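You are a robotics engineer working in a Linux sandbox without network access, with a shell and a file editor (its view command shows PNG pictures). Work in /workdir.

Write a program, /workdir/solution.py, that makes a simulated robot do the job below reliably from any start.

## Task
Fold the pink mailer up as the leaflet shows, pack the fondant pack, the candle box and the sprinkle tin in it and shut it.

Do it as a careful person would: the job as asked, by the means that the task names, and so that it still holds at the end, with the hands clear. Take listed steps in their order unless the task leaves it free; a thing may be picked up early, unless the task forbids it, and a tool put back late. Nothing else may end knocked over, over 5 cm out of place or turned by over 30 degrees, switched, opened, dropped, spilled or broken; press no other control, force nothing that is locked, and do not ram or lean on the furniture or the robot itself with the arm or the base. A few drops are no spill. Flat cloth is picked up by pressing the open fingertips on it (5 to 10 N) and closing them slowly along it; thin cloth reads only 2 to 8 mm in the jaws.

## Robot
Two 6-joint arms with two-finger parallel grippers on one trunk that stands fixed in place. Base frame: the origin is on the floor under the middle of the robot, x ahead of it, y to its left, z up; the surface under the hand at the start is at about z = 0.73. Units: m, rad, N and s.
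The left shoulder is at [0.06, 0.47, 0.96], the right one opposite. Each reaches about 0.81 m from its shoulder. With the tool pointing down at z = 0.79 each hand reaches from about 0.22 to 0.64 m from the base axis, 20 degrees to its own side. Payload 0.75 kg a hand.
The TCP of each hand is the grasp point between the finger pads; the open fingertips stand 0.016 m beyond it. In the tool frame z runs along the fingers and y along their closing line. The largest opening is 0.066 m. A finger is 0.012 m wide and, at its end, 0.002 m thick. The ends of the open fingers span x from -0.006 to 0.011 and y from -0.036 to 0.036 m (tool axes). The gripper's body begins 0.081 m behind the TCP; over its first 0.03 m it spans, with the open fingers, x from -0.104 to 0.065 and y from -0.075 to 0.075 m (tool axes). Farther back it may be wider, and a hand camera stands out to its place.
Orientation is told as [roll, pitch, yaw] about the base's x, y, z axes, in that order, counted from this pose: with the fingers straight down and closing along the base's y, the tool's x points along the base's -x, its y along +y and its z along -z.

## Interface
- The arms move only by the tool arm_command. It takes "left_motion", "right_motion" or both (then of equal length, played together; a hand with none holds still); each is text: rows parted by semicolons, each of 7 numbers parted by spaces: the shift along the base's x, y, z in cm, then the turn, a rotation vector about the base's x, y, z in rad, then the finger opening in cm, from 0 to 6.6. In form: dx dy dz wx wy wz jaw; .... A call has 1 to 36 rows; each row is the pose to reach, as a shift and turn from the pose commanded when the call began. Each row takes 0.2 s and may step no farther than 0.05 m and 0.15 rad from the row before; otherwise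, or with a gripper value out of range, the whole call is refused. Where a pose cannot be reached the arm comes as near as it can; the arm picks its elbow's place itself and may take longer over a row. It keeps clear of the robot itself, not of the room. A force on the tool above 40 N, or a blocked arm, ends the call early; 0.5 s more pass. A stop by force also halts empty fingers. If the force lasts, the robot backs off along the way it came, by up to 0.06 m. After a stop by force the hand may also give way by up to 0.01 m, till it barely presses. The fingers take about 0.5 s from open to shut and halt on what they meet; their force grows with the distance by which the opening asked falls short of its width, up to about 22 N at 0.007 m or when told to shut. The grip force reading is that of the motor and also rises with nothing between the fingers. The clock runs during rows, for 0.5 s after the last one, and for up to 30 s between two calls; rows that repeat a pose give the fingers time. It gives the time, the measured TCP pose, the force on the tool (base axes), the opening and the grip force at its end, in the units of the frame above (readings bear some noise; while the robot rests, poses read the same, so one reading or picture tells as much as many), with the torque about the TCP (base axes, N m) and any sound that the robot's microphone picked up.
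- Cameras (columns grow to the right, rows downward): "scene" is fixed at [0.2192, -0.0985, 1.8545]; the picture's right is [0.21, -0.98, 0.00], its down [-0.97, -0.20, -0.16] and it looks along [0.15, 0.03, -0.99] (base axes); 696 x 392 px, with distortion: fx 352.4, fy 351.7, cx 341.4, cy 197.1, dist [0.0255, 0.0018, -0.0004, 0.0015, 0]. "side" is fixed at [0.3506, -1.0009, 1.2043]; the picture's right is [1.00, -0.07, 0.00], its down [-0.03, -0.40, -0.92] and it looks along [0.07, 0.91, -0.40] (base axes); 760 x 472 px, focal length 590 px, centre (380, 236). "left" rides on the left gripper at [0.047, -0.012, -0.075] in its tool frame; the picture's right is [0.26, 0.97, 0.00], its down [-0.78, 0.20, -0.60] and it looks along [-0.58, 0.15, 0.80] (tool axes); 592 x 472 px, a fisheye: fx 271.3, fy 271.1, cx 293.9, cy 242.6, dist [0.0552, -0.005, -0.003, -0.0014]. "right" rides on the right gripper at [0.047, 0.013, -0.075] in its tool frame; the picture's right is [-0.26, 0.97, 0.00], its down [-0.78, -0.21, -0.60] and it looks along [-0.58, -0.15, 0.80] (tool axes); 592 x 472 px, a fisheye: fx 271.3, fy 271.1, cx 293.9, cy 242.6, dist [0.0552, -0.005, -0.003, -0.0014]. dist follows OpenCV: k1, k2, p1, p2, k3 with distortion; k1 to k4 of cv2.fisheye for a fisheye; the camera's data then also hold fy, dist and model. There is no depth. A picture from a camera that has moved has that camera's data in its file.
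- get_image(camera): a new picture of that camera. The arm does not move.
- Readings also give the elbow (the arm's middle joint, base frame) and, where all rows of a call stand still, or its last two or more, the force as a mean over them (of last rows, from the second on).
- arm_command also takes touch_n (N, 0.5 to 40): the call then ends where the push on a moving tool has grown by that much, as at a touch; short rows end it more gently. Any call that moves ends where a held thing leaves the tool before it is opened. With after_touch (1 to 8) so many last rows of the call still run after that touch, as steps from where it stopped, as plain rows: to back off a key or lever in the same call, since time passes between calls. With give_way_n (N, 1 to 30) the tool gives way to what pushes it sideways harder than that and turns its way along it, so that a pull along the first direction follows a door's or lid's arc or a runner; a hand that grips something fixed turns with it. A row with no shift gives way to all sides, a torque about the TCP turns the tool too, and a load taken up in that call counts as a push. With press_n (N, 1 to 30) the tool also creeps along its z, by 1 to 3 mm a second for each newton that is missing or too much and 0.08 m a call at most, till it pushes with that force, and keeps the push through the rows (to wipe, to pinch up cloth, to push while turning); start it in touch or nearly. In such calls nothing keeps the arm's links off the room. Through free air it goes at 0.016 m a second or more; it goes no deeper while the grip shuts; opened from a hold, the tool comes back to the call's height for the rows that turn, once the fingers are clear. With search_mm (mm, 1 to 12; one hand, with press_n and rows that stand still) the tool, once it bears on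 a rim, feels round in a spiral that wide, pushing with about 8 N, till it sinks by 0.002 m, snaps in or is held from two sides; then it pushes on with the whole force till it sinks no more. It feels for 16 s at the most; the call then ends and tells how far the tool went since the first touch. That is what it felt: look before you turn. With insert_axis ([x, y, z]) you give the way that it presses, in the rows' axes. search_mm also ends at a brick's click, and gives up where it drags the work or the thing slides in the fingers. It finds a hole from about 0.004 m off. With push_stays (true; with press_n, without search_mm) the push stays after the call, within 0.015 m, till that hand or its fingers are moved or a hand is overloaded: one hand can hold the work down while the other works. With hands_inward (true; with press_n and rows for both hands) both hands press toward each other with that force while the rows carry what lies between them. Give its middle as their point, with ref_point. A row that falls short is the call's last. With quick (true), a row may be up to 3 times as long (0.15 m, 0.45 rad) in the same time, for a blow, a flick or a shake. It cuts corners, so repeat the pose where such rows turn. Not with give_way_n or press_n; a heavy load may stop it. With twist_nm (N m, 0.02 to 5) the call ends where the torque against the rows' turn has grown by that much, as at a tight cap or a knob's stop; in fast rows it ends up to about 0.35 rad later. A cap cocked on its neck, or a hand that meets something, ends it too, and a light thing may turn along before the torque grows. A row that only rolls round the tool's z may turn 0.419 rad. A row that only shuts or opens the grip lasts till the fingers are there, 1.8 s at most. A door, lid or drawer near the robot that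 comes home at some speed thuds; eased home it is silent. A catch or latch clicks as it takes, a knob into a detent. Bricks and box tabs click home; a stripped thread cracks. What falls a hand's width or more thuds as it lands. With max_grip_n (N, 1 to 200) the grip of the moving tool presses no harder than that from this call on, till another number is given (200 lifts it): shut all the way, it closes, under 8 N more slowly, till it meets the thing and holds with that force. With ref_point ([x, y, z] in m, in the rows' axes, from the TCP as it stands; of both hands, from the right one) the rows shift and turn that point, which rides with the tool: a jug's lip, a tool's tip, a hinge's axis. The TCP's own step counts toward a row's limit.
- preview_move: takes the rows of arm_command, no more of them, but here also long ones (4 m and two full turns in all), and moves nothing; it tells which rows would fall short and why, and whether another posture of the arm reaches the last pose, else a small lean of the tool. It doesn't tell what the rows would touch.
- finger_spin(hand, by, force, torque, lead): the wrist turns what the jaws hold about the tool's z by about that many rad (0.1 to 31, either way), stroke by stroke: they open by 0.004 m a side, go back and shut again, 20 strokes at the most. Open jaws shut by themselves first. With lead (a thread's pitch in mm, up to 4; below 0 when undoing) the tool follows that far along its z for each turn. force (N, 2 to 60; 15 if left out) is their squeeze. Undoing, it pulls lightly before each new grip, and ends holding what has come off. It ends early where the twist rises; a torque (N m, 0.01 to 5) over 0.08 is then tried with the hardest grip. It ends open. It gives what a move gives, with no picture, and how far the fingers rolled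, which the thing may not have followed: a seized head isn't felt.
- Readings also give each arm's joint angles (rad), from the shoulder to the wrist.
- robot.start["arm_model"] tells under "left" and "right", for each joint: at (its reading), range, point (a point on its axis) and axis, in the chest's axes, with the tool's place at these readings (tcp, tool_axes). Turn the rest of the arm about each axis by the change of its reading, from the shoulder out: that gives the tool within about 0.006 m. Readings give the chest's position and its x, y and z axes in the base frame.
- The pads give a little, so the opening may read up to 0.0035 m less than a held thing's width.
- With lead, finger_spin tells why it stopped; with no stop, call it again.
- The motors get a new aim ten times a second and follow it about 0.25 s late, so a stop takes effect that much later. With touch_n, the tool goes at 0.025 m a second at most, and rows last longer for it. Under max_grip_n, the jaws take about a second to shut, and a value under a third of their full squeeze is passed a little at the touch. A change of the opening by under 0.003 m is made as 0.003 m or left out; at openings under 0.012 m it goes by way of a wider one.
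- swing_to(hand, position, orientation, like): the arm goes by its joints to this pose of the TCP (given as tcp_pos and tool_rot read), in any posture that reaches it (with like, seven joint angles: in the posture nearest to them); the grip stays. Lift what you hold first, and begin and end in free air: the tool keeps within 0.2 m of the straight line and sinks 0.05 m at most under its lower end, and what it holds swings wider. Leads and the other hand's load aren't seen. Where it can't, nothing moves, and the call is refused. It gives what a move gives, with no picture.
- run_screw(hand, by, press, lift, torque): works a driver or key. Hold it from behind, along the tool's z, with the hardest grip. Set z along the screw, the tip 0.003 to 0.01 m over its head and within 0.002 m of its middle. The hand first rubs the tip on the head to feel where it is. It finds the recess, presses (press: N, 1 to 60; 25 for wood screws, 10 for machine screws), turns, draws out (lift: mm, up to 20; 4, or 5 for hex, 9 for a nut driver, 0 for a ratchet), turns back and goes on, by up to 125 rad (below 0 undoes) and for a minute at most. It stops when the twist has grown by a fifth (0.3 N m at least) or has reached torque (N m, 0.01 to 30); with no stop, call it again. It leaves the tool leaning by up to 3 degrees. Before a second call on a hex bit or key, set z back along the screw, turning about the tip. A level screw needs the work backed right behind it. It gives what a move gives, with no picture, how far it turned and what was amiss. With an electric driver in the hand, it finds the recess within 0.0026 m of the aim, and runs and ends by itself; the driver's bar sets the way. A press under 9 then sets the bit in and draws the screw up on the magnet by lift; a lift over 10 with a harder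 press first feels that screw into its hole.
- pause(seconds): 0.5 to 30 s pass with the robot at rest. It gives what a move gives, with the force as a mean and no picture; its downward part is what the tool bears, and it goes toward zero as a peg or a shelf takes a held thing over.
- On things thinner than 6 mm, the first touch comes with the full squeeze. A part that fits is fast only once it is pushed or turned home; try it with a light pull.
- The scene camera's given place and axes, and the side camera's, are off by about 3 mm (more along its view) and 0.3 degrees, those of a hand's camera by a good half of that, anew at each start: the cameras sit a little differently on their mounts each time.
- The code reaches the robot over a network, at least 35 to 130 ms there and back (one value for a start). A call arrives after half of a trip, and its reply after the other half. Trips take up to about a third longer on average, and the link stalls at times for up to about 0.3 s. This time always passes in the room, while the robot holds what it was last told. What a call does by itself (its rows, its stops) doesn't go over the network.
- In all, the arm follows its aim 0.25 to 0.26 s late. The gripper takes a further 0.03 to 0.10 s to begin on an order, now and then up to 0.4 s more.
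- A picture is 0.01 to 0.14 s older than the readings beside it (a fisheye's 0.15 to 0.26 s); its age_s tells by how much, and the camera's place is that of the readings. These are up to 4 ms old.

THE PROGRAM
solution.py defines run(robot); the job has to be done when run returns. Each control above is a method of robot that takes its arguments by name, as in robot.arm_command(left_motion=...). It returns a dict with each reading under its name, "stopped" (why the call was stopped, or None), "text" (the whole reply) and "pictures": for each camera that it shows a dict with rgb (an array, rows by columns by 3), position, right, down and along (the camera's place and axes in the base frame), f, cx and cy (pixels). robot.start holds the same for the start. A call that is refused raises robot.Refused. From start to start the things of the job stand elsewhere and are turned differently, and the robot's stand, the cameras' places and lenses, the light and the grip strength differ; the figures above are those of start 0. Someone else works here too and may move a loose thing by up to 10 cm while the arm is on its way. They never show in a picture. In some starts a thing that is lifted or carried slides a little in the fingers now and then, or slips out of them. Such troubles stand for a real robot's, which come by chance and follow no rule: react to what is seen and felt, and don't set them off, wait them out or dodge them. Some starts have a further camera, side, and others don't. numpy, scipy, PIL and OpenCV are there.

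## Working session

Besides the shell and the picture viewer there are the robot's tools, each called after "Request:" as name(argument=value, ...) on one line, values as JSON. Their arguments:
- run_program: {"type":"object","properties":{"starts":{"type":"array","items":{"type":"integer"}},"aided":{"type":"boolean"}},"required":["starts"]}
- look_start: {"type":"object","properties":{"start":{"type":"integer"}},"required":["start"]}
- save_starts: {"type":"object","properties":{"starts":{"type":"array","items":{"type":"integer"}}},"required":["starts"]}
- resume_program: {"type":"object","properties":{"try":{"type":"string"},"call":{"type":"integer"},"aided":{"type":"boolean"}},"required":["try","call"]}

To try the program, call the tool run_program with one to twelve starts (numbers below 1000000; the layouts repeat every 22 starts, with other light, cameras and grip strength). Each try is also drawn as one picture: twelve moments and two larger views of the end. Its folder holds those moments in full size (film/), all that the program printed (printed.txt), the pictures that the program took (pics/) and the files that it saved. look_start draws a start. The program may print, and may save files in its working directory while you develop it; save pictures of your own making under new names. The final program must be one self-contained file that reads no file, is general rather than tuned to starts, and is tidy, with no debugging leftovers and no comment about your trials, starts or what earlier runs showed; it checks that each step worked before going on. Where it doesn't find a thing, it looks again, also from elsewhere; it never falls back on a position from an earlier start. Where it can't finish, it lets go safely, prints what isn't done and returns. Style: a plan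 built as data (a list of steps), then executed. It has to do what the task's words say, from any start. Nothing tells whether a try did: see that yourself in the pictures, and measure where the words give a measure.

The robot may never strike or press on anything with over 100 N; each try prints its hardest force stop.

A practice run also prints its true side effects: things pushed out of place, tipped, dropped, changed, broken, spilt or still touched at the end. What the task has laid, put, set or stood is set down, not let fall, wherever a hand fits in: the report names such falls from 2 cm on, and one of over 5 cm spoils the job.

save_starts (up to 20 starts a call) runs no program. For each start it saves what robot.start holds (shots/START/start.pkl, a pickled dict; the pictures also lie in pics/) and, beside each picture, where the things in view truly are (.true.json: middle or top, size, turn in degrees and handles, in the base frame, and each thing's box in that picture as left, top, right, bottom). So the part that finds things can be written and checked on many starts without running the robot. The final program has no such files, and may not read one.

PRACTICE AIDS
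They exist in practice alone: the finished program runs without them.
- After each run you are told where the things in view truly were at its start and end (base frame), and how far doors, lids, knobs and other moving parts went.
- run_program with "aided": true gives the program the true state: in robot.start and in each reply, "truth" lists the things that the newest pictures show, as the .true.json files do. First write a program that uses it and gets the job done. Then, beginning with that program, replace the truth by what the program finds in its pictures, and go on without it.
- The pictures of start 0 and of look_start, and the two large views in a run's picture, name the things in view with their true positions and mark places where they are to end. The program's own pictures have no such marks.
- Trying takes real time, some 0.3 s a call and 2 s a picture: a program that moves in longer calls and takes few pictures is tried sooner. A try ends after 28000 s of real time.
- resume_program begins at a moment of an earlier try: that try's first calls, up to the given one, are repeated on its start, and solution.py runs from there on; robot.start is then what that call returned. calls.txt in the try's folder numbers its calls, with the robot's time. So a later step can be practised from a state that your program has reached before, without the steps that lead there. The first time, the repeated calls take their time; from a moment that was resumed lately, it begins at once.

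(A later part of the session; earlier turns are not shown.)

```bash
cd /workdir && cat src/p1.py src/p2.py
```

```text
"""Folds the pink mailer up, packs the three goods in it and shuts it.

Places on the mailer are given in its own frame: u towards the lid, v to its left, w up from the table.
"""
import math
from collections import namedtuple

import cv2
import numpy as np
from scipy.ndimage import map_coordinates
from scipy.spatial.transform import Rotation

DEG = math.pi / 180
TABLE = 0.730
HALF = 0.0014                                   # half the card's thickness
OPEN = 0.066
TIP = np.array([0.004, 0, 0.016])               # midway between the fingertips, in the tool frame
DOWN = np.diag([-1.0, 1, -1])
U, V, W = np.eye(3)
ZERO = np.zeros(3)
HANDS = ('left', 'right')


class Failed(Exception):
    """A step could not be brought about."""


# ---------------------------------------------------------------- geometry

def vec(*values):
    return np.array(values, float)


def unit(v):
    return np.asarray(v, float) / np.linalg.norm(v)


def cos_sin(degrees):
    return math.cos(degrees * DEG), math.sin(degrees * DEG)


def turn(axis, angle):
    """The rotation about a unit axis."""
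    k = np.array([[0, -axis[2], axis[1]], [axis[2], 0, -axis[0]], [-axis[1], axis[0], 0]])
    return np.eye(3) + math.sin(angle) * k + (1 - math.cos(angle)) * k @ k


def from_rotvec(v):
    return Rotation.from_rotvec(v).as_matrix()


def to_rotvec(rot):
    return Rotation.from_matrix(rot).as_rotvec()


def nearest_rotation(columns):
    a, _, b = np.linalg.svd(np.array(columns, float).T)
    return a @ b


def lean(towards, degrees):
    """The direction that leans from the vertical towards a level one."""
    c, s = cos_sin(degrees)
    return c * W + s * unit(towards)


def tool_axes(wrist, eye):
    """The tool's orientation with the wrist, and the camera, to these sides of the fingertips."""
    z = -unit(wrist)
    x = unit(eye - z * (eye @ z))
    return np.c_[x, np.cross(z, x), z]


# ---------------------------------------------------------------- the blank

def blank_panels():
    """Name: (parent, a point of the crease, its axis, outline), as the blank lies flat."""
    def box(u0, u1, v0, v1):
        return [(u0, v0), (u1, v0), (u1, v1), (u0, v1)]

    def corner(v, first):
        return [(0.292 + 0.022 * c, v + 0.022 * s) for c, s in (cos_sin(first + 30 * k) for k in range(4))]

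    ear = np.array([(.0625, .09), (.0625, .141), (.066, .145), (.114, .145), (.128, .12), (.1305, .09)])
    wing = np.array([(.135, .082), (.139, .102), (.148, .117), (.162, .131), (.183, .146), (.218, .146), (.24, .082)])
    inner = np.array([(-.0565, .173), (.0565, .173), (.054, .2445), (-.054, .2445)])
    tuck = [(.2467, -.078)] + corner(-.056, -90) + corner(.056, 0) + [(.2467, .078)]
    panels = {'base': (None, ZERO, V, box(-.059, .059, -.093, .093)),
              'front': ('base', -.059 * U, V, box(-.132, -.059, -.09, .09)),
              'back': ('base', .059 * U, -V, box(.059, .132, -.09, .09)),
              'lid': ('back', .132 * U, -V, box(.132, .2467, -.082, .082)),
              'tuck': ('lid', .2467 * U, -V, tuck)}
    for side, s in (('left', 1), ('right', -1)):
        panels.update({
            side + ' front ear': ('front', s * .09 * V, s * U, ear * (-1, s)),
            side + ' back ear': ('back', s * .09 * V, s * U, ear * (1, s)),
            side + ' wing': ('lid', s * .082 * V, s * U, wing * (1, s)),
            side + ' outer': ('base', s * .093 * V, s * U, box(-.0598, .0598, s * .093, s * .1663)),
            side + ' top': (side + ' outer', s * .1663 * V, s * U, box(-.0565, .0565, s * .1663, s * .173)),
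            side + ' inner': (side + ' top', s * .173 * V, s * U, inner * (1, s))})
    return panels


class Blank:
    """The blank as jointed slabs. Its state is x, y, z, yaw, pitch, roll and the angle of each crease."""

    def __init__(self):
        self.panels = blank_panels()
        self.names = list(self.panels)
        self.index = {name: 5 + k for k, name in enumerate(self.names) if k}
        self.size = 5 + len(self.names)
        self.moved_by = np.zeros((len(self.names), self.size))
        self.planes = np.tile([0, 0, 1, HALF], (len(self.names), 12, 1))
        self.planes[:, 1, 2] = -1
        self.plane_is_cut = np.zeros((len(self.names), 12), bool)
        samples = []
        for k, (name, (parent, _, _, outline)) in enumerate(self.panels.items()):
            self.moved_by[k, :6] = 1
            if parent:
                self.moved_by[k] = self.moved_by[self.names.index(parent)]
                self.moved_by[k, 5 + k] = 1
            creases = [(p, axis) for n, (owner, p, axis, _) in self.panels.items() if owner and name in (n, owner)]
            corners = np.c_[np.array(outline), np.zeros(len(outline))]
            for e, (a, b) in enumerate(zip(corners, np.roll(corners, -1, 0))):
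                out = np.cross(unit(b - a), W)
                out *= np.sign(out @ (a - corners.mean(0)))
                cut = all(np.linalg.norm(np.cross((a + b) / 2 - p, axis)) > 1e-4 for p, axis in creases)
                self.planes[k, 2 + e] = *out, out @ a
                self.plane_is_cut[k, 2 + e] = cut
                count = max(1, int(np.linalg.norm(b - a) / 0.004))
                for point in a + (b - a) * (np.arange(count)[:, None] + 0.5) / count:
                    if not (point[0] < -.13 and abs(point[1]) < .012):      # the thumb notch
                        samples.append((k, point, out))
        self.owner, self.points, self.outward = (np.array(column) for column in zip(*samples))

    def place(self, x):
        """Each panel's rotation and shift, and the twist (axis, shift at the origin) of each state variable."""
        rot, origin = np.eye(3), x[:3]
        twists = [np.r_[ZERO, axis] for axis in np.eye(3)]
        for axis, angle in zip((W, V, U), x[3:6]):
            twists.append(np.r_[rot @ axis, np.cross(origin, rot @ axis)])
            rot = rot @ turn(axis, angle)
        rots, shifts = [rot], [origin]
        for name in self.names[1:]:
            parent, point, axis, _ = self.panels[name]
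            rot, shift = rots[self.names.index(parent)], shifts[self.names.index(parent)]
            fold = turn(axis, x[self.index[name]])
            twists.append(np.r_[rot @ axis, np.cross(rot @ point + shift, rot @ axis)])
            rots.append(rot @ fold)
            shifts.append(shift + rot @ (point - fold @ point))
        return np.array(rots), np.array(shifts), np.array(twists)

    def cast(self, rots, shifts, origin, rays):
        """How far each ray goes till it meets the card, and whether it meets a pink face there."""
        depth, pink = np.full(len(rays), np.inf), np.zeros(len(rays), bool)
        for planes, is_cut, rot, shift in zip(self.planes, self.plane_is_cut, rots, shifts):
            slope = rays @ (rot @ planes[:, :3].T) + 1e-12
            reach = (planes[:, 3] - planes[:, :3] @ ((origin - shift) @ rot)) / slope
            entries = np.where(slope < 0, reach, -np.inf)
            entry = entries.max(1)
            hit = (entry > 0) & (entry < np.where(slope > 0, reach, np.inf).min(1)) & (entry < depth)
            depth[hit], pink[hit] = entry[hit], ~is_cut[entries[hit].argmax(1)]
        return depth, pink


BLANK = Blank()


# ---------------------------------------------------------------- the arms

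class Chain:
    """The kinematics of one arm."""
    JOINTS = [0, 1, 3, 4, 5, 6]

    def __init__(self, model, chest):
        self.home, self.points, self.axes, self.limits = (
            np.array(model[key], float)[self.JOINTS] for key in ('at', 'point', 'axis', 'range'))
        self.points += chest
        self.axes /= np.linalg.norm(self.axes, axis=1)[:, None]
        self.tcp, self.rot = np.array(model['tcp']) + chest, nearest_rotation(model['tool_axes'])

    def joints(self, q):
        """The TCP, the tool's axes, and each joint's point and axis."""
        rot, shift, points, axes = np.eye(3), ZERO, [], []
        for point, axis, angle in zip(self.points, self.axes, q - self.home):
            points.append(rot @ point + shift)
            axes.append(rot @ axis)
            step = turn(axis, angle)
            rot, shift = rot @ step, shift + rot @ (point - step @ point)
        return rot @ self.tcp + shift, rot @ self.rot, np.array(points), np.array(axes)

    def forward(self, q):
        return self.joints(q)[:2]

    def jacobian(self, q):
        tcp, rot, points, axes = self.joints(q)
        return tcp, rot, np.vstack([np.cross(axes, tcp - points).T, axes.T])

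    def inverse(self, tcp, rot, q, damping=1e-5, steps=40):
        q = np.array(q, float)
        for _ in range(steps):
            now, rot_now, jac = self.jacobian(q)
            error = np.r_[tcp - now, to_rotvec(rot @ rot_now.T)]
            if np.abs(error).max() < 1e-5:
                break
            step = jac.T @ np.linalg.solve(jac @ jac.T + damping * np.eye(6), error)
            q += step * min(1, 0.4 / np.abs(step).max())
        return q

    def posture(self, tcp, rot):
        """Joint angles for a pose, elbow up and forearm not upside down; None if it is out of reach."""
        wrist = tcp - 0.2 * rot[:, 2] - self.points[1]
        ahead = self.points[4] - self.points[1]
        waist = self.home[0] + math.atan2(wrist[1], wrist[0]) - math.atan2(ahead[1], ahead[0])
        for roll in (0, 2, -2):
            q = self.inverse(tcp, rot, [waist, 0.4, 1.3, 0, 1.3, waist + roll], 1e-4, 80)
            if (math.cos(q[3]) * np.sign(q[4]) < -0.6) != (q[4] < 0):
                q[3:] = q[3] + math.pi, -q[4], q[5] + math.pi
            q = self.inverse(tcp, rot, (q + math.pi) % (2 * math.pi) - math.pi)
            within = np.all(q > self.limits[:, 0]) and np.all(q < self.limits[:, 1])
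            if within and np.linalg.norm(self.forward(q)[0] - tcp) < 1e-3:
                return q
        return None


# ---------------------------------------------------------------- seeing

class View:
    """One picture, with what is needed to match the blank to it."""

    def __init__(self, camera, picture, arm=None):
        self.camera, self.picture, self.rgb = camera, picture, picture['rgb']
        self.rot = nearest_rotation([picture[key] for key in ('right', 'down', 'along')])
        self.position = np.array(picture['position'], float)
        self.chain = arm and arm.chain
        if arm:                                 # a hand's camera is kept in the tool frame
            self.q = arm.q.copy()
            self.rot, self.position = arm.rot.T @ self.rot, arm.rot.T @ (self.position - arm.tcp)
        colour = cv2.GaussianBlur(self.rgb.astype(np.float32), (0, 0), 0.7) + 4
        self.light = colour.mean(2)
        self.pinkness = (colour[..., 0] + colour[..., 2] - 2 * colour[..., 1]) / (3 * self.light)
        pink = (self.pinkness > 0.09) & (self.light > 60)
        level = np.percentile(self.light[pink], 75) if pink.sum() > 200 else 150
        dark = cv2.morphologyEx((self.light < 0.42 * level).astype(np.uint8), cv2.MORPH_OPEN, np.ones((7, 7), np.uint8))
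        self.hidden = cv2.dilate(dark, np.ones((5, 5), np.uint8))

    def pixels(self, local):
        """Where points given in the camera's frame show."""
        p = self.picture
        x, y, z = np.moveaxis(local, -1, 0)
        if p.get('model') == 'fisheye':
            r = np.hypot(x, y) + 1e-12
            angle = np.arctan2(r, z)
            scale = angle * np.polyval([*p['dist'][::-1], 1], np.minimum(angle, 1.3) ** 2) / r
            a, b = scale * x, scale * y
        else:
            a, b = x / z, y / z
            if 'dist' in p:
                k1, k2, p1, p2, k3 = p['dist']
                r2 = a * a + b * b
                scale = np.polyval([k3, k2, k1, 1], r2)
                a, b = (a * scale + 2 * p1 * a * b + p2 * (r2 + 2 * a * a),
                        b * scale + p1 * (r2 + 2 * b * b) + 2 * p2 * a * b)
        return np.stack([p['f'] * a + p['cx'], p.get('fy', p['f']) * b + p['cy']], -1)

    def rays(self, pixels):
        """The unit rays through pixels, in the camera's frame."""
        p = self.picture
        guess = (pixels - (p['cx'], p['cy'])) / p['f']
        for _ in range(6):
            r = np.linalg.norm(guess, axis=-1, keepdims=True) + 1e-12
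            angle = r if p.get('model') == 'fisheye' else np.arctan(r)
            rays = np.concatenate([guess / r * np.sin(angle), np.cos(angle)], -1)
            guess = guess + 0.9 * (pixels - self.pixels(rays)) / p['f']
        return rays

    def sample(self, image, pixels, outside):
        return map_coordinates(image, [pixels[..., 1], pixels[..., 0]], order=1, cval=outside, output=np.float32)


class Tracker:
    """A Kalman filter over the blank's state, the arms' joint offsets and the cameras' mounting errors."""

    def __init__(self):
        n = BLANK.size
        self.offsets = {'left': slice(n, n + 6), 'right': slice(n + 6, n + 12)}
        self.mounts = {name: slice(n + 12 + 6 * k, n + 18 + 6 * k) for k, name in enumerate((*HANDS, 'scene'))}
        self.x = np.zeros(n + 30)
        self.x[2] = TABLE + HALF
        self.cov = np.diag(np.r_[.02, .02, 2e-4, .1, 2e-3, 2e-3, [3e-3] * (n - 6), ([.015] * 3 + [.04] * 3) * 2,
                                 ([.0015] * 3 + [.003] * 3) * 2, [.003, .003, .006], [.005] * 3] ** 2)

    def angle(self, panel):
        return self.x[BLANK.index[panel]] / DEG

    def doubt(self, panel):
        return math.sqrt(self.cov[BLANK.index[panel], BLANK.index[panel]]) / DEG

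    def reset(self, i, value, spread):
        self.x[i], self.cov[i], self.cov[:, i] = value, 0, 0
        self.cov[i, i] = spread ** 2

    def expect(self, panel, degrees, spread):
        self.reset(BLANK.index[panel], degrees * DEG, spread * DEG)

    def loosen(self, shift=0.0, yaw=0.0, panels=(), degrees=0.0):
        """Allows for the blank's having slid, turned or bent by about that much."""
        self.cov[[0, 1, 3], [0, 1, 3]] += vec(shift, shift, yaw * DEG) ** 2
        for panel, i in BLANK.index.items():
            self.cov[i, i] += ((degrees if panel in panels else 1) * DEG) ** 2

    def arm_moved(self, hand):
        self.cov[self.offsets[hand], self.offsets[hand]] += np.eye(6) * 0.003 ** 2

    def calibrate(self, view):
        """Finds how a hand's camera is mounted, from the outline of the open fingers."""
        def shown(places, error):
            return view.pixels((places - view.position - error[:3]) @ from_rotvec(error[3:]) @ view.rot)

        edges = [((-.0009, .0325, .0152), (.01, 0, 0)), ((-.0009, .0325, .0152), (-.0031, 0, -.018)),
                 ((.0091, .0336, .0152), (.0039, .0059, -.017))]
        corner, way = (np.repeat(np.r_[a, np.multiply(a, (1, -1, 1))], 4, 0) for a in zip(*edges))
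        points = corner + way * np.tile([.2, .4, .6, .8], 6)[:, None]
        middle = np.sign(points) * (0, .034, 0) + (.005, 0, .008)
        mount = self.mounts[view.camera]
        error, prior = np.zeros(6), np.linalg.inv(self.cov[mount, mount])
        for span in (14, 14, 8, 4, 3):
            pixels = shown(points, error)
            normal = (shown(points + 0.01 * way, error) - pixels)[:, ::-1] * (1, -1)
            normal *= (np.sign(np.sum(normal * (pixels - shown(middle, error)), 1)) / np.linalg.norm(normal, axis=1))[:, None]
            jac = np.stack([np.sum(normal * (shown(points, error + d) - pixels), 1) for d in 1e-5 * np.eye(6)], 1) / 1e-5
            steps = np.arange(-span, span, 0.25)
            light = view.sample(view.light, pixels[:, None] + steps[:, None] * normal[:, None], 0)
            rise = light[:, 6:] - light[:, :-6]
            off = steps[3:-3][rise.argmax(1)]
            weight = (rise.max(1) > 15) / (1 + (3 * off / span) ** 2)
            info = prior + jac.T * weight @ jac
            error += np.linalg.solve(info, jac.T @ (weight * off) - prior @ error)
        self.x[mount], self.cov[mount, mount] = error, np.linalg.inv(info)

    def touch(self, arm, point, height):
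        """Takes in that a point of the tool is at this height."""
        tcp, rot, jac = arm.chain.jacobian(arm.q + arm.offsets)
        row = np.zeros(len(self.x))
        row[self.offsets[arm.name]] = jac[2] + np.cross(rot @ point, W) @ jac[3:]
        gain = self.cov @ row / (row @ self.cov @ row + 0.0004 ** 2)
        self.x += gain * (height - (tcp + rot @ point)[2])
        self.cov -= np.outer(gain, row @ self.cov)

    def camera(self, view, x=None):
        """The camera's true axes and place, and the twist that each state variable gives it."""
        x = self.x if x is None else x
        twists, origin, frame = np.zeros((len(x), 6)), ZERO, np.eye(3)
        if view.chain:
            origin, frame, points, axes = view.chain.joints(view.q + x[self.offsets[view.camera]])
            twists[self.offsets[view.camera]] = np.c_[axes, np.cross(points, axes)]
        error = x[self.mounts[view.camera]]
        position = origin + frame @ (view.position + error[:3])
        twists[self.mounts[view.camera]] = np.block([[0 * frame, frame.T], [frame.T, np.cross(position, frame.T)]])
        return frame @ from_rotvec(error[3:]) @ view.rot, position, twists

    def outline(self, view, x):
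        """The pixels where pink should end, the outward direction there, and how the state moves them along it."""
        rots, shifts, twists = BLANK.place(x)
        cam, origin, cam_twists = self.camera(view, x)
        rot = rots[BLANK.owner]
        points = np.einsum('nij,nj->ni', rot, BLANK.points) + shifts[BLANK.owner]
        outward, face = np.einsum('nij,nj->ni', rot, BLANK.outward), rot[:, :, 2]
        points += face * HALF * np.sign(np.sum(face * (origin - points), 1))[:, None]
        local = (points - origin) @ cam
        pixels = view.pixels(local)
        slope = np.stack([view.pixels(local + 1e-5 * axis) - pixels for axis in cam], -1) / 1e-5
        along = np.einsum('nij,nj->ni', slope, np.cross(face, outward))
        normal = along[:, ::-1] * (1, -1) / np.linalg.norm(along, axis=1, keepdims=True)
        normal *= np.sign(np.einsum('ni,nij,nj->n', normal, slope, outward))[:, None]
        size = view.rgb.shape[1::-1]
        ids = np.flatnonzero((local[:, 2] > 0.02) & np.all((pixels > 4) & (pixels < np.array(size) - 5), 1))
        probes = np.concatenate([pixels[ids] + k * normal[ids] for k in (-2.5, -0.4, 1, 2.5)])
        depth, pink = (a.reshape(4, -1) for a in BLANK.cast(rots, shifts, origin, view.rays(probes) @ cam.T))
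        in_sight = depth[1] > np.linalg.norm(local[ids], axis=1) - 0.008
        ids = ids[in_sight & pink[0] & pink[1] & ~pink[2] & ~pink[3]]
        gradient = np.einsum('ni,nij->nj', normal[ids], slope[ids])
        lever = np.c_[np.cross(points[ids], gradient), gradient]
        jac = -lever @ cam_twists.T
        jac[:, :BLANK.size] = lever @ twists.T * BLANK.moved_by[BLANK.owner[ids]]
        return pixels[ids], normal[ids], jac, BLANK.owner[ids]

    def match(self, view, x, share):
        """Seeks the edge of the pink near each outline pixel: how far off it is, and how far it was sought."""
        pixels, normal, jac, owner = self.outline(view, x)
        span = np.clip(2.5 * share * np.sqrt(np.sum(jac @ self.cov * jac, 1)), 3, 40)
        steps = np.arange(-2 * int(span.max(initial=3)) - 4, 2 * int(span.max(initial=3)) + 5) / 2
        line = pixels[:, None] + steps[:, None] * normal[:, None]
        pink, hidden = view.sample(view.pinkness, line, 0), view.sample(view.hidden, line, 1) > 0
        drop, steep = pink[:, :-8] - pink[:, 8:], pink[:, 3:-5] - pink[:, 5:-3]
        steps = steps[4:-4]
        good = (drop > 0.05) & (pink[:, :-8] > 0.07) & ~hidden[:, :-8] & ~hidden[:, 8:] & (abs(steps) <= span[:, None])
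        score = good * (drop + 2 * steep) * (1 - 0.3 * (steps / span[:, None]) ** 2)
        shown = ~hidden[:, hidden.shape[1] // 2]
        return np.where(score.max(1) > 0, steps[score.argmax(1)], np.nan), span, jac, owner, shown

    def update(self, *views):
        """Fits the state to pictures. Gives the count of outline points that should show, and of those that fit."""
        prior, x = np.linalg.inv(self.cov), self.x.copy()
        for share in (1, 0.7, 0.5, 0.3, 0.2, 0.1, 0.05, 0):
            off, span, jac, owner, shown = (np.concatenate(a) for a in zip(*(self.match(v, x, share) for v in views)))
            found = ~np.isnan(off)
            step = np.zeros(len(x))
            for _ in range(4):
                scale = span[found] / 3
                weight = 1 / (1 + ((off[found] - jac[found] @ step) / scale) ** 2) ** 2 / (4 * scale)
                info = prior + jac[found].T * weight @ jac[found]
                step = np.linalg.solve(info, jac[found].T @ (weight * off[found]) + prior @ (self.x - x))
            x += step
        self.x, self.cov = x, np.linalg.inv(info)
        return (np.bincount(owner[chosen], minlength=len(BLANK.names)) for chosen in (shown, shown & (abs(off) < 1.6)))

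    def search(self, view):
        """Finds the blank anywhere on the table, folded as it is known to be. Gives how well it fits (0 to 1)."""
        cam, origin, _ = self.camera(view)
        cell = 0.005
        grid = np.stack(np.meshgrid(np.arange(-.15, .95, cell), np.arange(-.85, .55, cell), [TABLE], indexing='ij'), -1)[:, :, 0]
        pixels = view.pixels((grid - origin) @ cam)
        vote = np.where(view.sample(view.pinkness, pixels, 0) > 0.06, 1, -1) * (view.sample(view.hidden, pixels, 1) == 0)
        best = (-np.inf, None)
        for yaw in np.arange(-90, 91, 3) * DEG:
            x = self.x.copy()
            x[3] = yaw
            rots, shifts, _ = BLANK.place(x)
            shape = np.zeros((141, 141), np.uint8)
            for (_, _, _, outline), rot, shift in zip(BLANK.panels.values(), rots, shifts):
                rays = np.array(outline) @ rot[:, :2].T + shift - origin
                flat = (origin + rays * (TABLE - origin[2]) / rays[:, 2:] - x[:3])[:, 1::-1]
                cv2.fillConvexPoly(shape, np.round(flat / cell + 70).astype(np.int32), 1)
            rim = cv2.dilate(shape, np.ones((9, 9), np.uint8))
            scores = cv2.matchTemplate(vote.astype(np.float32), 2 * shape.astype(np.float32) - rim, cv2.TM_CCORR) / rim.sum()
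            row, column = np.unravel_index(scores.argmax(), scores.shape)
            best = max(best, (scores.max(), (*grid[row + 70, column + 70, :2], yaw)))
        for i, value, spread in zip((0, 1, 3), best[1], (0.01, 0.01, 4 * DEG)):
            self.reset(i, value, spread)
        return best[0]
```

```bash
cd /workdir && cat src/p3.py
```

```text
# ---------------------------------------------------------------- moving

Pose = namedtuple('Pose', 'tip rot jaw push')


def pose(point, wrist, eye, jaw=0.0, push=ZERO, finger=None):
    """A hand's pose. With finger, the fingertip on that side is at the point, otherwise the middle of both."""
    rot = tool_axes(wrist, eye)
    if finger is not None:
        point = point - rot[:, 1] * np.sign(rot[:, 1] @ finger) * jaw / 2
    return Pose(point, rot, jaw, push)


def between(a, b, count):
    """So many poses from just after a up to b."""
    rotation = to_rotvec(b.rot @ a.rot.T)
    return [Pose(a.tip + f * (b.tip - a.tip), from_rotvec(f * rotation) @ a.rot, a.jaw + f * (b.jaw - a.jaw),
                 a.push + f * (b.push - a.push)) for f in np.arange(1, count + 1) / count]


def apart(a, b):
    return np.linalg.norm(b.tip - a.tip), np.linalg.norm(to_rotvec(b.rot @ a.rot.T))


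def other(hand):
    return HANDS[1 - HANDS.index(hand)]


def block(middle, half, yaw=0.0):
    """The planes (normal, offset) round an upright box."""
    normals = np.tile(np.vstack([np.eye(3), -np.eye(3)]) @ turn(W, yaw).T, (2, 1))
    return np.c_[normals, normals @ middle + np.tile(half, 4)]


class Arm:
    """One arm. It is led in true places; its orders make up for the joints' offsets, sag, friction and softness."""
    STIFFNESS = vec(75, 185, 210, 80, 120, 20)

    def __init__(self, name, start, tracker):
        self.name, self.tracker = name, tracker
        self.chain = Chain(start['arm_model'][name], np.array(start['chest position']))
        self.read(start)
        self.jaw, self.slack = self.gap, np.zeros((2, 6))
        self.rest_on_readings()

    def read(self, reply):
        self.tcp = np.array(reply[self.name + '_tcp_pos'])
        self.rot = Rotation.from_euler('xyz', reply[self.name + '_tool_rot']).as_matrix() @ DOWN
        self.q = self.chain.inverse(self.tcp, self.rot, np.array(reply[self.name + '_joint angles'])[Chain.JOINTS], 1e-3, 2)
        self.gap, self.force = reply[self.name + '_finger_gap'], np.array(reply[self.name + '_ft_force'])

    def rest_on_readings(self):
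        self.order = Pose(self.tcp, self.rot, self.jaw, ZERO)
        self.aim, self.push = self.q.copy(), ZERO
        self.heading = np.zeros(6)

    @property
    def offsets(self):
        return self.tracker.x[self.tracker.offsets[self.name]]

    def pose_at(self, q):
        tcp, rot = self.chain.forward(q + self.offsets)
        return Pose(tcp + rot @ TIP, rot, self.jaw, self.push)

    def next_order(self, goal):
        q = self.chain.inverse(goal.tip - goal.rot @ TIP, goal.rot, self.aim + self.offsets) - self.offsets
        self.heading = np.clip(self.heading + (q - self.aim) / 0.0015, -1, 1)
        self.aim, self.jaw, self.push = q, goal.jaw, goal.push
        points = self.chain.joints(q)[2]
        reach = np.linalg.norm((points[4] - points[1])[:2])
        friction = (vec(.0055, .003 + .022 * reach, .0065, .002, .002, .002) + self.slack[1]) * self.heading
        sag = vec(0, -.04 * reach, -.008, 0, 0, 0) + self.slack[0]
        load = self.chain.jacobian(q)[2].T @ np.r_[goal.push, np.cross(goal.rot @ TIP, goal.push)] / self.STIFFNESS
        return Pose(*self.chain.forward(q + friction + sag + load), goal.jaw, ZERO)

    def learn(self, gain):
        """Puts what the free arm is off its aim down to sag and friction, half each."""
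        miss = gain / 2 * np.clip(self.aim - self.q, -0.012, 0.012) * (abs(self.heading) > 0.9)
        self.slack = np.clip(self.slack + (miss, miss * self.heading), -0.012, 0.012)


class Room:
    """What one arm has to keep clear of. The arms are taken as balls, all else as convex blocks."""
    FINGER = np.array([(.004, .003, .011, .007), (.005, .006, -.002, .01), (.006, .009, -.018, .014), (.005, .012, -.038, .02),
                       (.003, .012, -.062, .027)])
    BODY = np.array([(0, y, -.096, .03) for y in (-.055, -.02, .02, .055)] + [
        (.044, 0, -.082, .034), (-.05, 0, -.105, .033), (-.082, 0, -.105, .033), (0, 0, -.14, .045), (0, 0, -.19, .045)])
    FIXED = [block((0.5, 0, 0.6), (1, 1.5, TABLE - 0.6)), block((0, 0, 0.8), (0.18, 0.6, 0.035)),
             block((0.06, 0.47, 0.9), (0.08, 0.08, 0.08)), block((0.06, -0.47, 0.9), (0.08, 0.08, 0.08)),
             block((0.9, 0, 0.7), (0.22, 1, 0.3))]

    def __init__(self, rig, hand, jaw):
        self.chain, self.jaw, mate = rig.arms[hand].chain, jaw, rig.arms[other(hand)]
        self.mate = self.balls(mate.chain, mate.q + mate.offsets, mate.gap)
        rots, shifts, _ = BLANK.place(rig.tracker.x)
        normals = BLANK.planes[..., :3] @ rots.transpose(0, 2, 1)
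        panels = np.dstack([normals, BLANK.planes[..., 3] + np.einsum('pij,pj->pi', normals, shifts)])
        self.blocks = np.array([*panels, *self.FIXED, *rig.obstacles])

    def balls(self, chain, q, jaw):
        tcp, rot, joints, _ = chain.joints(q)
        finger = self.FINGER + (0, jaw / 2, 0, 0)
        hand = np.vstack([finger, finger * (1, -1, 1, 1), self.BODY])
        forearm = np.c_[np.linspace(joints[2], joints[4], 8), [0.04] * 8]
        return np.vstack([np.c_[hand[:, :3] @ rot.T + tcp, hand[:, 3]], forearm])

    def clearance(self, q):
        balls = self.balls(self.chain, q, self.jaw)
        blocks = (self.blocks[..., :3] @ balls[:, :3].T - self.blocks[..., 3:]).max(1)
        mate = np.linalg.norm(self.mate[:, None, :3] - balls[:, :3], axis=2) - self.mate[:, 3:]
        return (np.vstack([blocks, mate]) - balls[:, 3]).min()

    def route(self, start, goal):
        """A short chain of postures with free ways between them."""
        def free(a, b):
            return all(self.clearance(q) > need for q in np.linspace(a, b, 2 + int(abs(b - a).max() / 0.03))[1:-1])

        need = min(0.025, self.clearance(start), self.clearance(goal)) - 0.003
        if free(start, goal):
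            return [start, goal]
        chance = np.random.default_rng(0)
        spread = vec(.5, .5, .5, .3, .4, .3) * chance.random((600, 1))
        stops = start + (goal - start) * chance.random((600, 1)) + spread * chance.standard_normal((600, 6))
        low, high = self.chain.limits.T
        stops = [q for q in stops if np.all((q > low + 0.1) & (q < high - 0.1)) and q[4] > 0.3 and self.clearance(q) > 0.03]
        stops.sort(key=lambda q: np.linalg.norm(q - start) + np.linalg.norm(q - goal))
        firsts, lasts = [], []
        for q in stops:
            from_start, to_goal = free(start, q), free(q, goal)
            if from_start and to_goal:
                return [start, q, goal]
            for a, b in [(q, b) for b in lasts[:8] if from_start] + [(a, q) for a in firsts[:8] if to_goal]:
                if free(a, b):
                    return [start, a, b, goal]
            firsts, lasts = firsts + [q] * from_start, lasts + [q] * to_goal
        raise Failed('no free way for the arm')


class Rig:
    """The robot, with the tracker that keeps its hands and the blank in one frame."""

    def __init__(self, robot):
        self.robot, self.tracker, self.obstacles = robot, Tracker(), []
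        self.arms = {hand: Arm(hand, robot.start, self.tracker) for hand in HANDS}

    def call(self, control, **arguments):
        reply = getattr(self.robot, control)(**arguments)
        if 'left_tcp_pos' in reply:
            for arm in self.arms.values():
                arm.read(reply)
        return reply

    def view(self, camera):
        return View(camera, self.call('get_image', camera=camera)['pictures'][camera], self.arms.get(camera))

    def where(self, hand):
        return self.arms[hand].pose_at(self.arms[hand].q)

    def goal(self, hand):
        return self.arms[hand].pose_at(self.arms[hand].aim)

    def move(self, hand, goals, pace=0.04, stay=0, free=False, **options):
        """Goes through the poses, by pace metres a row. A move through free air also trims the arm's bias."""
        arm, last, orders = self.arms[hand], self.goal(hand), []
        order = arm.order
        for goal in goals:
            shift, angle = apart(last, goal)
            rows = max(shift / pace, angle / 0.13, np.linalg.norm(goal.push - last.push) / 3, 0.5)
            for step in between(last, goal, math.ceil(rows)):
                previous, order = order, arm.next_order(step)
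                shift, angle = apart(previous, order)
                orders += between(previous, order, math.ceil(max(shift / 0.049, angle / 0.148, 0.5)))
            last = goal
        orders += [order] * stay
        text = ''
        while orders:
            rows = []
            while orders and len(rows) < 36 and apart(arm.order, orders[0])[1] < 2.6:
                order = orders.pop(0)
                rows.append(np.r_[100 * (order.tip - arm.order.tip), to_rotvec(order.rot @ arm.order.rot.T),
                                  np.clip(100 * order.jaw, 0, 6.6)])
            motion = ';'.join(' '.join('%.4f' % value for value in row) for row in rows)
            reply = self.call('arm_command', **{hand + '_motion': motion}, **options)
            arm.order, text = order, text + reply['text']
            if reply['stopped'] or 'out of reach' in reply['text']:
                arm.rest_on_readings()
                raise Failed('the %s arm stopped short (%s)' % (hand, reply['stopped'] or 'out of reach'))
        if free:
            arm.learn(0.5)
        self.tracker.arm_moved(hand)
        return text

    def trim(self, hand, tolerance=0.0015):
        """Takes out what the tip, standing free, is still off its goal."""
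        arm, goal = self.arms[hand], self.goal(hand)
        for _ in range(4):
            if apart(self.where(hand), goal)[0] > tolerance:
                arm.learn(0.5)
                arm.aim = arm.q.copy()
                self.move(hand, [goal], stay=1)

    def travel(self, hand, goal):
        """Goes through free air to a pose, round whatever is in the way."""
        arm = self.arms[hand]
        q = arm.chain.posture(goal.tip - goal.rot @ TIP, goal.rot)
        if q is None:
            raise Failed('the %s arm cannot reach %s' % (hand, goal.tip.round(2)))
        stops = Room(self, hand, max(arm.jaw, goal.jaw)).route(arm.aim + arm.offsets, q)
        path = []
        for a, b in zip(stops, stops[1:]):
            leg = [arm.pose_at(q - arm.offsets)._replace(jaw=goal.jaw, push=ZERO) for q in np.linspace(a, b, 2 + int(abs(b - a).max() / 0.11))]
            if a[4] * b[4] < 0:                 # the wrist passes through straight, which only a swing does smoothly
                self.move(hand, path)
                arm.aim, path, leg = b - arm.offsets, [], leg[-1:] * 2
                self.swing(hand, arm.next_order(leg[0]._replace(jaw=arm.jaw)), arm.aim)
            path += leg[1:]
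        self.move(hand, path, stay=2, free=True)

    def swing(self, hand, order, like):
        self.call('swing_to', hand=hand, position=list(order.tip), like=list(np.insert(like, 2, 0)),
                  orientation=list(Rotation.from_matrix(order.rot @ DOWN).as_euler('xyz')))
        self.arms[hand].order = order

    def anchor(self, hand):
        """Makes the arm's commanded pose a known one."""
        arm = self.arms[hand]
        order = Pose(arm.tcp + 0.01 * W, arm.rot, arm.jaw, ZERO)
        self.swing(hand, order, arm.q)
        arm.rest_on_readings()
        arm.order = order
```

```bash
cd /workdir && cat src/p4.py
```

```text
# ---------------------------------------------------------------- the job

SIDES = {'left': 1, 'right': -1}
ENDS = {'back': 1, 'front': -1}
EAR_STROKES = {         # the hand's azimuth, tilt and roll, the tip's height and its gap to the ear, at 0, 60 and 148 degrees
    'back': ((11, 0, -11), (52, 55, 62), (225, 212, 176), (0.02, 0.022, 0.027), (0.007, 0.003, 0.004)),
    'front': ((8, 8, 0), (40, 40, 42), (25, 10, -5), (0.015, 0.022, 0.028), (0.007, 0.003, 0.004))}
PARKED = {'left': pose(vec(0.27, 0.22, 0.93), W, -U, OPEN), 'right': pose(vec(0.27, -0.5, 0.93), W, -U, OPEN)}


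def moved(p, by):
    return p._replace(tip=p.tip + by)


def ramp(x, *knots):
    """Linear interpolation through (x, value) knots."""
    return np.interp(x, *zip(*knots))


class Job:
    """The steps of the job. Their poses are in the mailer's frame."""

    def __init__(self, robot):
        self.rig = Rig(robot)
        self.tracker = self.rig.tracker

    @property
    def place(self):
        return self.tracker.x[[0, 1, 3]]

    def placed(self, p, place=None):
        x, y, yaw = self.place if place is None else place
        rot = turn(W, yaw)
        return Pose(vec(x, y, TABLE) + rot @ p.tip, rot @ p.rot, p.jaw, rot @ p.push)

    def local(self, p):
        x = self.tracker.x
        rot = turn(W, -x[3])
        return Pose(rot @ (p.tip - vec(x[0], x[1], TABLE)), rot @ p.rot, p.jaw, rot @ p.push)

    def spot(self, panel, u, v, w=0.0, folds=None):
        """Where a point of the flat blank is with the creases as they are, or as given."""
        x = self.tracker.x.copy()
        x[:6] = 0, 0, HALF, 0, 0, 0
        for name, degrees in (folds or {}).items():
            x[BLANK.index[name]] = degrees * DEG
        rots, shifts, _ = BLANK.place(x)
        k = BLANK.names.index(panel)
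        return rots[k] @ vec(u, v, w) + shifts[k]

    def go(self, hand, *poses, **options):
        return self.rig.move(hand, [self.placed(p) for p in poses], **options)

    def travel(self, hand, *poses):
        for p in poses:
            self.rig.travel(hand, self.placed(p))

    def shift(self, hand, by, **options):
        """Lets off any push and moves by so much."""
        p = self.local(self.rig.goal(hand))._replace(push=ZERO)
        self.go(hand, p, p._replace(tip=p.tip + by), **options)

    def park(self, hand):
        self.rig.travel(hand, PARKED[hand])

    def wait(self, seconds):
        self.rig.call('pause', seconds=seconds)

    def look(self, *cameras):
        return self.tracker.update(*(self.rig.view(camera) for camera in cameras))

    # ------------------------------------------------------------ basic moves

    def hold(self, hand, u, v, wrist, eye, jaw=0.05, force=18, height=2 * HALF):
        """Pins the blank to the table under the fingertips."""
        def at(w, push=ZERO):
            return pose(vec(u, v, w), wrist, eye, jaw, push)

        touch = height + 0.005 * math.sqrt(1 - wrist[2] ** 2)
        self.travel(hand, at(max(0.1, touch + 0.05)))
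        self.look(hand)
        self.go(hand, at(touch + 0.014), free=True, stay=1)
        self.go(hand, at(touch), at(touch, -force * W), pace=0.008, stay=1)
        self.tracker.loosen(0.002, 0.7)

    def hold_left_wall(self, u, v):
        towards = turn(W, 15 * DEG - self.place[2] / 2) @ V
        self.hold('left', u, v, lean(towards, 41), towards)

    def hold_right_wall(self):
        """Leans on the ridge of the finished wall."""
        self.hold('left', -0.024, -0.082, lean(-V, 36), -V, 0.036, height=0.072)

    def hold_back_wall(self):
        """Pinches the back wall by its left corner, sets it upright and presses it to the table."""
        grip = pose(vec(0.058, 0.078, 0.066), lean(V, 78), -W)
        beside = moved(grip, (self.spot('back', 0.11, 0)[0] - 0.058) * U)._replace(jaw=0.06)
        self.travel('left', moved(beside, 0.08 * V + 0.03 * W))
        self.look('left')
        self.go('left', beside, pace=0.02, stay=1, free=True)
        self.go('left', grip._replace(jaw=0.012), grip, pace=0.004, stay=3)
        self.go('left', grip._replace(push=-7 * W), stay=1)
        self.tracker.expect('back', 89, 4)
        self.tracker.loosen(0.004, 3)

    def let_go_of_back_wall(self):
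        grip = self.local(self.rig.goal('left'))._replace(push=ZERO)
        self.go('left', grip, grip._replace(jaw=0.04), stay=2)
        self.shift('left', 0.08 * V + 0.03 * W, pace=0.02)

    def let_go(self, hand):
        self.shift(hand, 0.1 * W)

    def raise_edge(self, hand, panel, u, v, aside, at, push, to):
        """Raises a panel by pushing one fingertip against its edge, towards the crease, and rising with it.

        The finger comes down by aside from the edge. at(point, degrees) is its pose, push(degrees) its force.
        """
        def step(degrees, share=1.0, lift=0.0):
            edge = self.spot(panel, u, v, -HALF, {panel: degrees})
            inward = unit(np.cross(np.cross(hinge - edge, axis), -axis))
            p = at(edge, degrees)
            force = share * push(degrees) * inward + lift * np.cross(inward, axis)
            return self.tag(p._replace(tip=p.tip + depth * p.rot[:, 2], push=force), **{panel: degrees})

        _, hinge, axis, _ = BLANK.panels[panel]
        now = max(self.tracker.angle(panel), 0)
        depth = np.clip(self.spot(panel, u, v, -HALF)[2], 0, 0.007)
        met = step(now, 0)
        start, beside = moved(met, aside), moved(met, -0.003 * unit(step(now).push * (1, 1, 0)))
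        self.travel(hand, moved(start, 0.07 * W))
        self.look(hand)
        self.go(hand, moved(start, (0.012 + depth) * W), free=True, stay=2)
        self.look(hand)
        if depth < 0.007:
            self.go(hand, start, start._replace(push=-7 * W), pace=0.004, stay=2)
            self.tracker.touch(self.rig.arms[hand], TIP + (at(ZERO, now).tip @ -met.rot), TABLE)
        self.go(hand, moved(start, 0.006 * W), moved(beside, 0.006 * W), pace=0.004, stay=1, free=True)
        self.rig.trim(hand)
        self.go(hand, beside._replace(push=-3 * W * (depth < 0.007)), pace=0.002, stay=2)
        self.go(hand, step(now, 0.5, -1), pace=0.002, stay=1)
        self.go(hand, step(now), stay=2)
        self.go(hand, *(step(now + 5 * k, 1, k) for k in (1, 2, 3)), pace=0.0015)
        self.go(hand, *(step(d, 1, 3) for d in np.linspace(now + 20, to, 6)), pace=0.003)
        self.tracker.expect(panel, to - 5, 20)
        self.tracker.loosen(0.004, 1.5)
        self.look(hand)
        self.wait(6)
        return step

    def drag(self, place, grip, force=6):
        """Drags the blank under the right hand's fingertips to a place (x, y, yaw)."""
        self.hold('right', *grip, 0.03, 4)
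        held, start = self.local(self.rig.goal('right')), self.place
        path = [self.placed(held, start + f * (place - start)) for f in np.linspace(0, 1, 9)]
        ways = np.gradient([p.tip for p in path], axis=0)
        self.rig.move('right', [p._replace(push=p.push + 3 * unit(way)) for p, way in zip(path, ways)], pace=0.008, stay=1,
                      press_n=force, insert_axis=[0, 0, -1])
        self.tracker.x[[0, 1, 3]] = place
        self.let_go('right')
        self.rig.anchor('right')
        self.tracker.search(self.rig.view('scene'))
        self.look('scene', 'right')

    def carry(self, place, lift=0.003):
        """Slides the box to a place (x, y, yaw) by its front wall."""
        def path(grip):
            return [self.placed(moved(grip, lift * W), start + f * (place - start)) for f in np.linspace(0, 1, 13)]

        def roll(grip):
            q = chain.posture(path(grip)[0].tip - path(grip)[0].rot @ TIP, path(grip)[0].rot)
            rolls = []
            for p in path(grip) if q is not None else ():
                q = chain.inverse(p.tip - p.rot @ TIP, p.rot, q)
                rolls.append(abs(q[5]))
            return max(rolls, default=np.inf)

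        start, chain = self.place, self.rig.arms['right'].chain
        grip = min((pose(self.spot('front', -0.107, 0.025), lean(-U, 5), eye) for eye in (V, -V)), key=roll)
        self.travel('right', moved(grip, 0.06 * W)._replace(jaw=0.03))
        self.look('right')
        self.go('right', grip._replace(jaw=0.03), stay=1, free=True)
        self.go('right', grip, stay=2)
        self.rig.move('right', path(grip), pace=0.015, stay=2)
        self.tracker.x[[0, 1, 3]] = place
        self.tracker.loosen(0.006, 4, ['front'], 2)
        self.go('right', grip, grip._replace(jaw=0.03), stay=2)
        self.shift('right', 0.08 * W, stay=1)
        self.look('right', 'scene')

    # ------------------------------------------------------------ front and back wall

    def lift_back_wall(self):
        """Lifts the wall by the top edge of its ear, from the gap between the ear and the wing."""
        def at(point, degrees):
            tilt, jaw = ramp(degrees, (25, 10), (65, -8)), ramp(degrees, (25, OPEN), (65, 0.045))
            return pose(point, lean(outward, tilt), np.cross(outward, W), jaw, finger=outward)

        outward = turn(W, -8 * DEG) @ U
        self.hold_left_wall(-0.048, 0.125)
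        for _ in range(4):
            step = self.raise_edge('right', 'back', 0.1295, 0.103, vec(0.006, 0.013, 0), at, lambda d: ramp(d, (15, 15), (45, 10), (75, 6)), 62)
            self.go('right', step(50, 0.8, 2), step(40, 0.6, 1), step(33, 0.3), pace=0.004)
            self.shift('right', vec(0.002, 0.004, 0.03), pace=0.01)
            self.tracker.expect('back', 0.42 * self.tracker.angle('back'), 12)
            self.tracker.loosen(0.003, 1.5, ('lid', 'left wing', 'left back ear'), 4)
            self.shift('right', vec(-0.01, -0.06, 0.06), stay=2)
            self.look('right', 'left', 'scene')
            if self.tracker.angle('back') > 19:
                break
        self.let_go('left')

    def crease_back_wall(self, to):
        """Folds the wall, by its lid, far enough over that it springs back to upright."""
        self.hold_left_wall(-0.01, 0.205)
        self.push_back_wall(to, 8)
        self.let_go('left')

    def square_back_wall(self):
        """Pushes the wall upright from behind the lid's wing."""
        def at(degrees, clear=0.0):
            point = self.spot('right wing', 0.198, -0.13, -0.008 - clear, {'back': degrees})
            return self.tag(pose(point, lean(-V, 50), -U), back=degrees)

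        now = self.tracker.angle('back')
        first = at(now, 0.012)
        self.travel('right', moved(first, -0.05 * V))
        self.go('right', first, *(at(d) for d in np.linspace(now, 98, 6)), pace=0.012, stay=2)
        self.wait(1)
        self.go('right', at(88, 0.005), at(76, 0.012), moved(at(76, 0.012), -0.05 * V), pace=0.012, stay=2)
        self.tracker.expect('back', 80, 6)
        self.tracker.loosen(0.003, 1.5, ('lid', 'right wing'), 5)
        self.look('right', 'left')

    def lift_front_wall(self):
        def at(point, degrees):
            return pose(point, lean(-U, ramp(degrees, (20, 7), (80, 12))), V, ramp(degrees, (25, OPEN), (70, 0.02)), finger=-U)

        self.hold_left_wall(-0.005, 0.14)
        for _ in range(4):
            step = self.raise_edge('right', 'front', -0.132, 0.075, -0.007 * U, at, lambda d: ramp(d, (15, 13), (45, 9), (75, 6)), 80)
            self.go('right', step(65, 0.8, 2), step(55, 0.6, 1), step(44, 0.3), pace=0.004)
            self.shift('right', vec(-0.002, 0, 0.03), pace=0.01)
            self.tracker.expect('front', 0.55 * self.tracker.angle('front'), 12)
            self.tracker.loosen(0.003, 1.5)
            self.shift('right', vec(0.01, -0.06, 0.03), stay=2)
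            self.look('right', 'left', 'scene')
            if self.tracker.angle('front') > 35:
                break
        self.let_go('left')

    def crease_front_wall(self, to):
        def at(degrees, clear=0.0):
            if degrees <= 100:
                point = self.spot('front', -0.132, 0.035, 0, {'front': degrees}) + vec(-0.008 - clear, 0, -0.013)
            else:
                point = self.spot('front', -0.119, 0.035, -0.004 - clear, {'front': degrees})
            push = (clear == 0) * ramp(degrees, (120, 0), (140, -3)) * W
            return self.tag(pose(point, lean(-U, ramp(degrees, (60, 3), (130, 26))), -V, 0, push), front=degrees)

        self.hold_left_wall(-0.01, 0.205)
        now = self.tracker.angle('front')
        first = at(now, 0.008)
        self.travel('right', first._replace(tip=first.tip * (1, 1, 0) + 0.12 * W))
        self.look('right')
        self.go('right', first, *(at(d) for d in np.linspace(now, to, 11)), pace=0.012)
        self.wait(8)
        self.go('right', *(at(d, 0.008) for d in np.linspace(to, 80, 6)), pace=0.012)
        self.tracker.expect('front', 0.58 * to, 6)
        self.tracker.loosen(0.003, 1.5)
        self.shift('right', 0.07 * W)
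        self.let_go('left')

    # ------------------------------------------------------------ ears and side walls

    def crease_ear(self, side, end, to):
        """Pushes an ear round, far enough that it springs back to square."""
        def at(degrees, clear=0.0):
            azimuth, tilt, roll, height, gap = (np.interp(degrees, (0, 60, 148), row) for row in EAR_STROKES[end])
            out = turn(W, -s * t * azimuth * DEG) @ (s * V)
            folds = {ear: degrees, end: wall + loose * (clear == 0) * ramp(degrees, (0, 0), (25, 5), (70, 2), (148, -14))}
            point, beyond = (self.spot(ear, t * (0.059 + height), s * 0.135, w, folds) for w in (-HALF - gap - clear, 1))
            eye = turn(lean(out, tilt), -s * roll * DEG) @ np.cross(out, s * W)
            return self.tag(pose(point, lean(out, tilt), eye, 0, (clear == 0) * 2.5 * unit(beyond - point)), **folds)

        s, t, ear, wall = SIDES[side], ENDS[end], '%s %s ear' % (side, end), self.tracker.angle(end)
        now, loose = self.tracker.angle(ear), side == 'right'
        start = at(now, 0.012)
        self.travel('right', moved(start, -0.05 * start.rot[:, 2]))
        self.look('right')
        self.go('right', at(now, 0.012), *(at(d) for d in np.linspace(now, to, 12)), pace=0.01)
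        self.wait(8)
        wall -= 12 * loose
        self.go('right', *(at(d, 0.006) for d in np.linspace(to, 70, 6)), pace=0.012)
        self.tracker.expect(ear, 0.57 * to, 10)
        self.tracker.expect(end, wall, 6)
        self.tracker.loosen(0.003, 1.5, ('lid', side + ' wing'), 3)
        self.shift('right', -0.06 * at(70).rot[:, 2], stay=2)
        self.look('right', 'left')

    def lift_inner_wall(self, side):
        def at(point, degrees):
            return pose(point, lean(out, ramp(degrees, (20, 7), (80, 15))), U, ramp(degrees, (25, OPEN), (70, 0.02)), finger=out)

        out, inner = SIDES[side] * V, side + ' inner'
        step = self.raise_edge('right', inner, -0.005, 0.2445 * out[1], 0.007 * out, at, lambda d: ramp(d, (15, 10), (45, 7), (75, 5)), 50)
        self.go('right', step(40, 0.7, 1), step(30, 0.3), pace=0.004)
        self.shift('right', 0.002 * out + 0.03 * W, pace=0.01)
        self.tracker.expect(inner, 22, 10)
        self.tracker.loosen(0.003, 1.5, (side + ' top', side + ' outer'), 5)
        self.shift('right', 0.03 * out + 0.03 * W, stay=2)
        self.look('right', 'left', 'scene')

    def raise_outer_wall(self, side):
        """Gets under the lifted edge and swings the whole flap up."""
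        def at(degrees, clear=0.0):
            folds = {outer: degrees, inner: bent + 8 * (clear == 0)}
            slope = max(degrees + top + bent, 65)
            point = self.spot(inner, -0.01, 0.2445 * out[1], -HALF, folds) - 0.016 * lean(out, 90 - slope) + (0.002 + clear) * out
            point[2] = max(point[2], 0.005)
            return self.tag(pose(point, lean(out - 0.3 * U, ramp(degrees, (20, 44), (60, 30))), U), **folds)

        out, outer, inner = SIDES[side] * V, side + ' outer', side + ' inner'
        now, top, bent = (self.tracker.angle(side + panel) for panel in (' outer', ' top', ' inner'))
        first = at(now, 0.015)
        self.travel('right', moved(first, 0.05 * W))
        self.look('right')
        self.go('right', first, free=True, stay=1)
        self.go('right', *(at(d) for d in np.linspace(now, 88, 10)), pace=0.01)
        self.wait(6)
        self.go('right', *(at(d, 0.008) for d in np.linspace(88, 45, 5)), pace=0.015)
        self.tracker.expect(outer, 48, 10)
        self.tracker.loosen(0.003, 1.5, (side + ' top', inner), 8)
        self.shift('right', 0.04 * out, stay=2)
        self.look('right', 'left', 'scene')

    def on_inner_wall(self, side, angles, reach, tilt, jaw, push=ZERO, clear=0.0):
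        """The pose with the inside fingertip so far down the inner wall, for the angles of its three creases."""
        out, folds = SIDES[side] * V, dict(zip((side + ' outer', side + ' top', side + ' inner'), angles))
        point = self.spot(side + ' inner', -0.018, (0.173 + reach) * out[1], -HALF - 0.002 - clear, folds)
        return self.tag(pose(point, lean(out, tilt), U, jaw, push[0] * out + push[1] * W, -out), **folds)

    def crease_wall_top(self, side):
        """Bends the stiff crease at the top of the outer wall, pressing just beyond it."""
        def at(angles, push=ZERO, clear=0.0):
            return self.on_inner_wall(side, angles, 0.012, 30, 0, push, clear)

        now = vec(*(self.tracker.angle(side + panel) for panel in (' outer', ' top', ' inner')))
        first = at(now, clear=0.02)
        self.travel('right', moved(first, 0.02 * SIDES[side] * V))
        self.look('right')
        self.go('right', first, free=True, stay=1)
        self.rig.trim('right')
        self.go('right', *(at((d, now[1] + 5, now[2] + 5), (-1.5, 0)) for d in np.linspace(now[0], 89, 6)), pace=0.006)
        self.go('right', at((89, 20, 30), (-4, -3)), at((89, 45, 32), (-3, -6)), pace=0.002, stay=1)
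        self.probe()
        self.go('right', at((88, 80, 34), (0, -9)), pace=0.002, stay=1)
        self.wait(8)
        self.probe()
        self.go('right', at((88, 70, 30)), at((80, 50, 22), clear=0.004), at((50, 40, 20), clear=0.015), pace=0.005)
        for panel, degrees in ((' outer', 50), (' top', 42), (' inner', 20)):
            self.tracker.expect(side + panel, degrees, 8)
        self.tracker.loosen(0.003, 1.5)
        self.shift('right', 0.04 * SIDES[side] * V + 0.02 * W, stay=2)
        self.look('right', 'scene')

    def roll_wall_over(self, side):
        """Pushes the inner wall over with one finger and squeezes it down beside the outer one."""
        def at(angles, tilt, jaw, clear=0.0):
            return self.on_inner_wall(side, angles, 0.057, tilt, jaw, ZERO, clear)

        out = SIDES[side] * V
        now = vec(*(self.tracker.angle(side + panel) for panel in (' outer', ' top', ' inner')))
        first = at(now, 30, OPEN, clear=0.015)
        self.travel('right', moved(first, 0.02 * out))
        self.look('right')
        self.go('right', first, *(at((d, now[1] + 5, now[2] + 5), 30, OPEN) for d in np.linspace(now[0], 87, 4)), pace=0.012)
        pinch = pose(vec(-0.018, 0.09 * out[1], 0.017), W, U)
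        self.go('right', at((87, 70, 25), 30, OPEN), at((87, 78, 42), 24, OPEN), at((88, 82, 55), 12, 0.053),
                moved(pinch, -0.014 * out - 0.002 * W)._replace(jaw=0.038), pace=0.006)
        self.go('right', moved(pinch, -0.006 * out)._replace(jaw=0.022), moved(pinch, 0.004 * W), stay=2, pace=0.002)
        self.probe()
        low = moved(pinch, -0.004 * W)
        self.go('right', pinch, low._replace(push=-16 * W), stay=3)
        self.probe()
        self.go('right', low, low._replace(jaw=0.03), stay=3)
        self.shift('right', 0.1 * W, stay=1)
        for panel, degrees in ((' outer', 90), (' top', 82), (' inner', 98), (' front ear', 90), (' back ear', 90)):
            self.tracker.expect(side + panel, degrees, 1.5)
        self.tracker.expect('front', 88, 2)
        self.tracker.loosen(0.003, 1.5)

    def probe(self):
        pass

    def tag(self, p, **folds):
        return p
```

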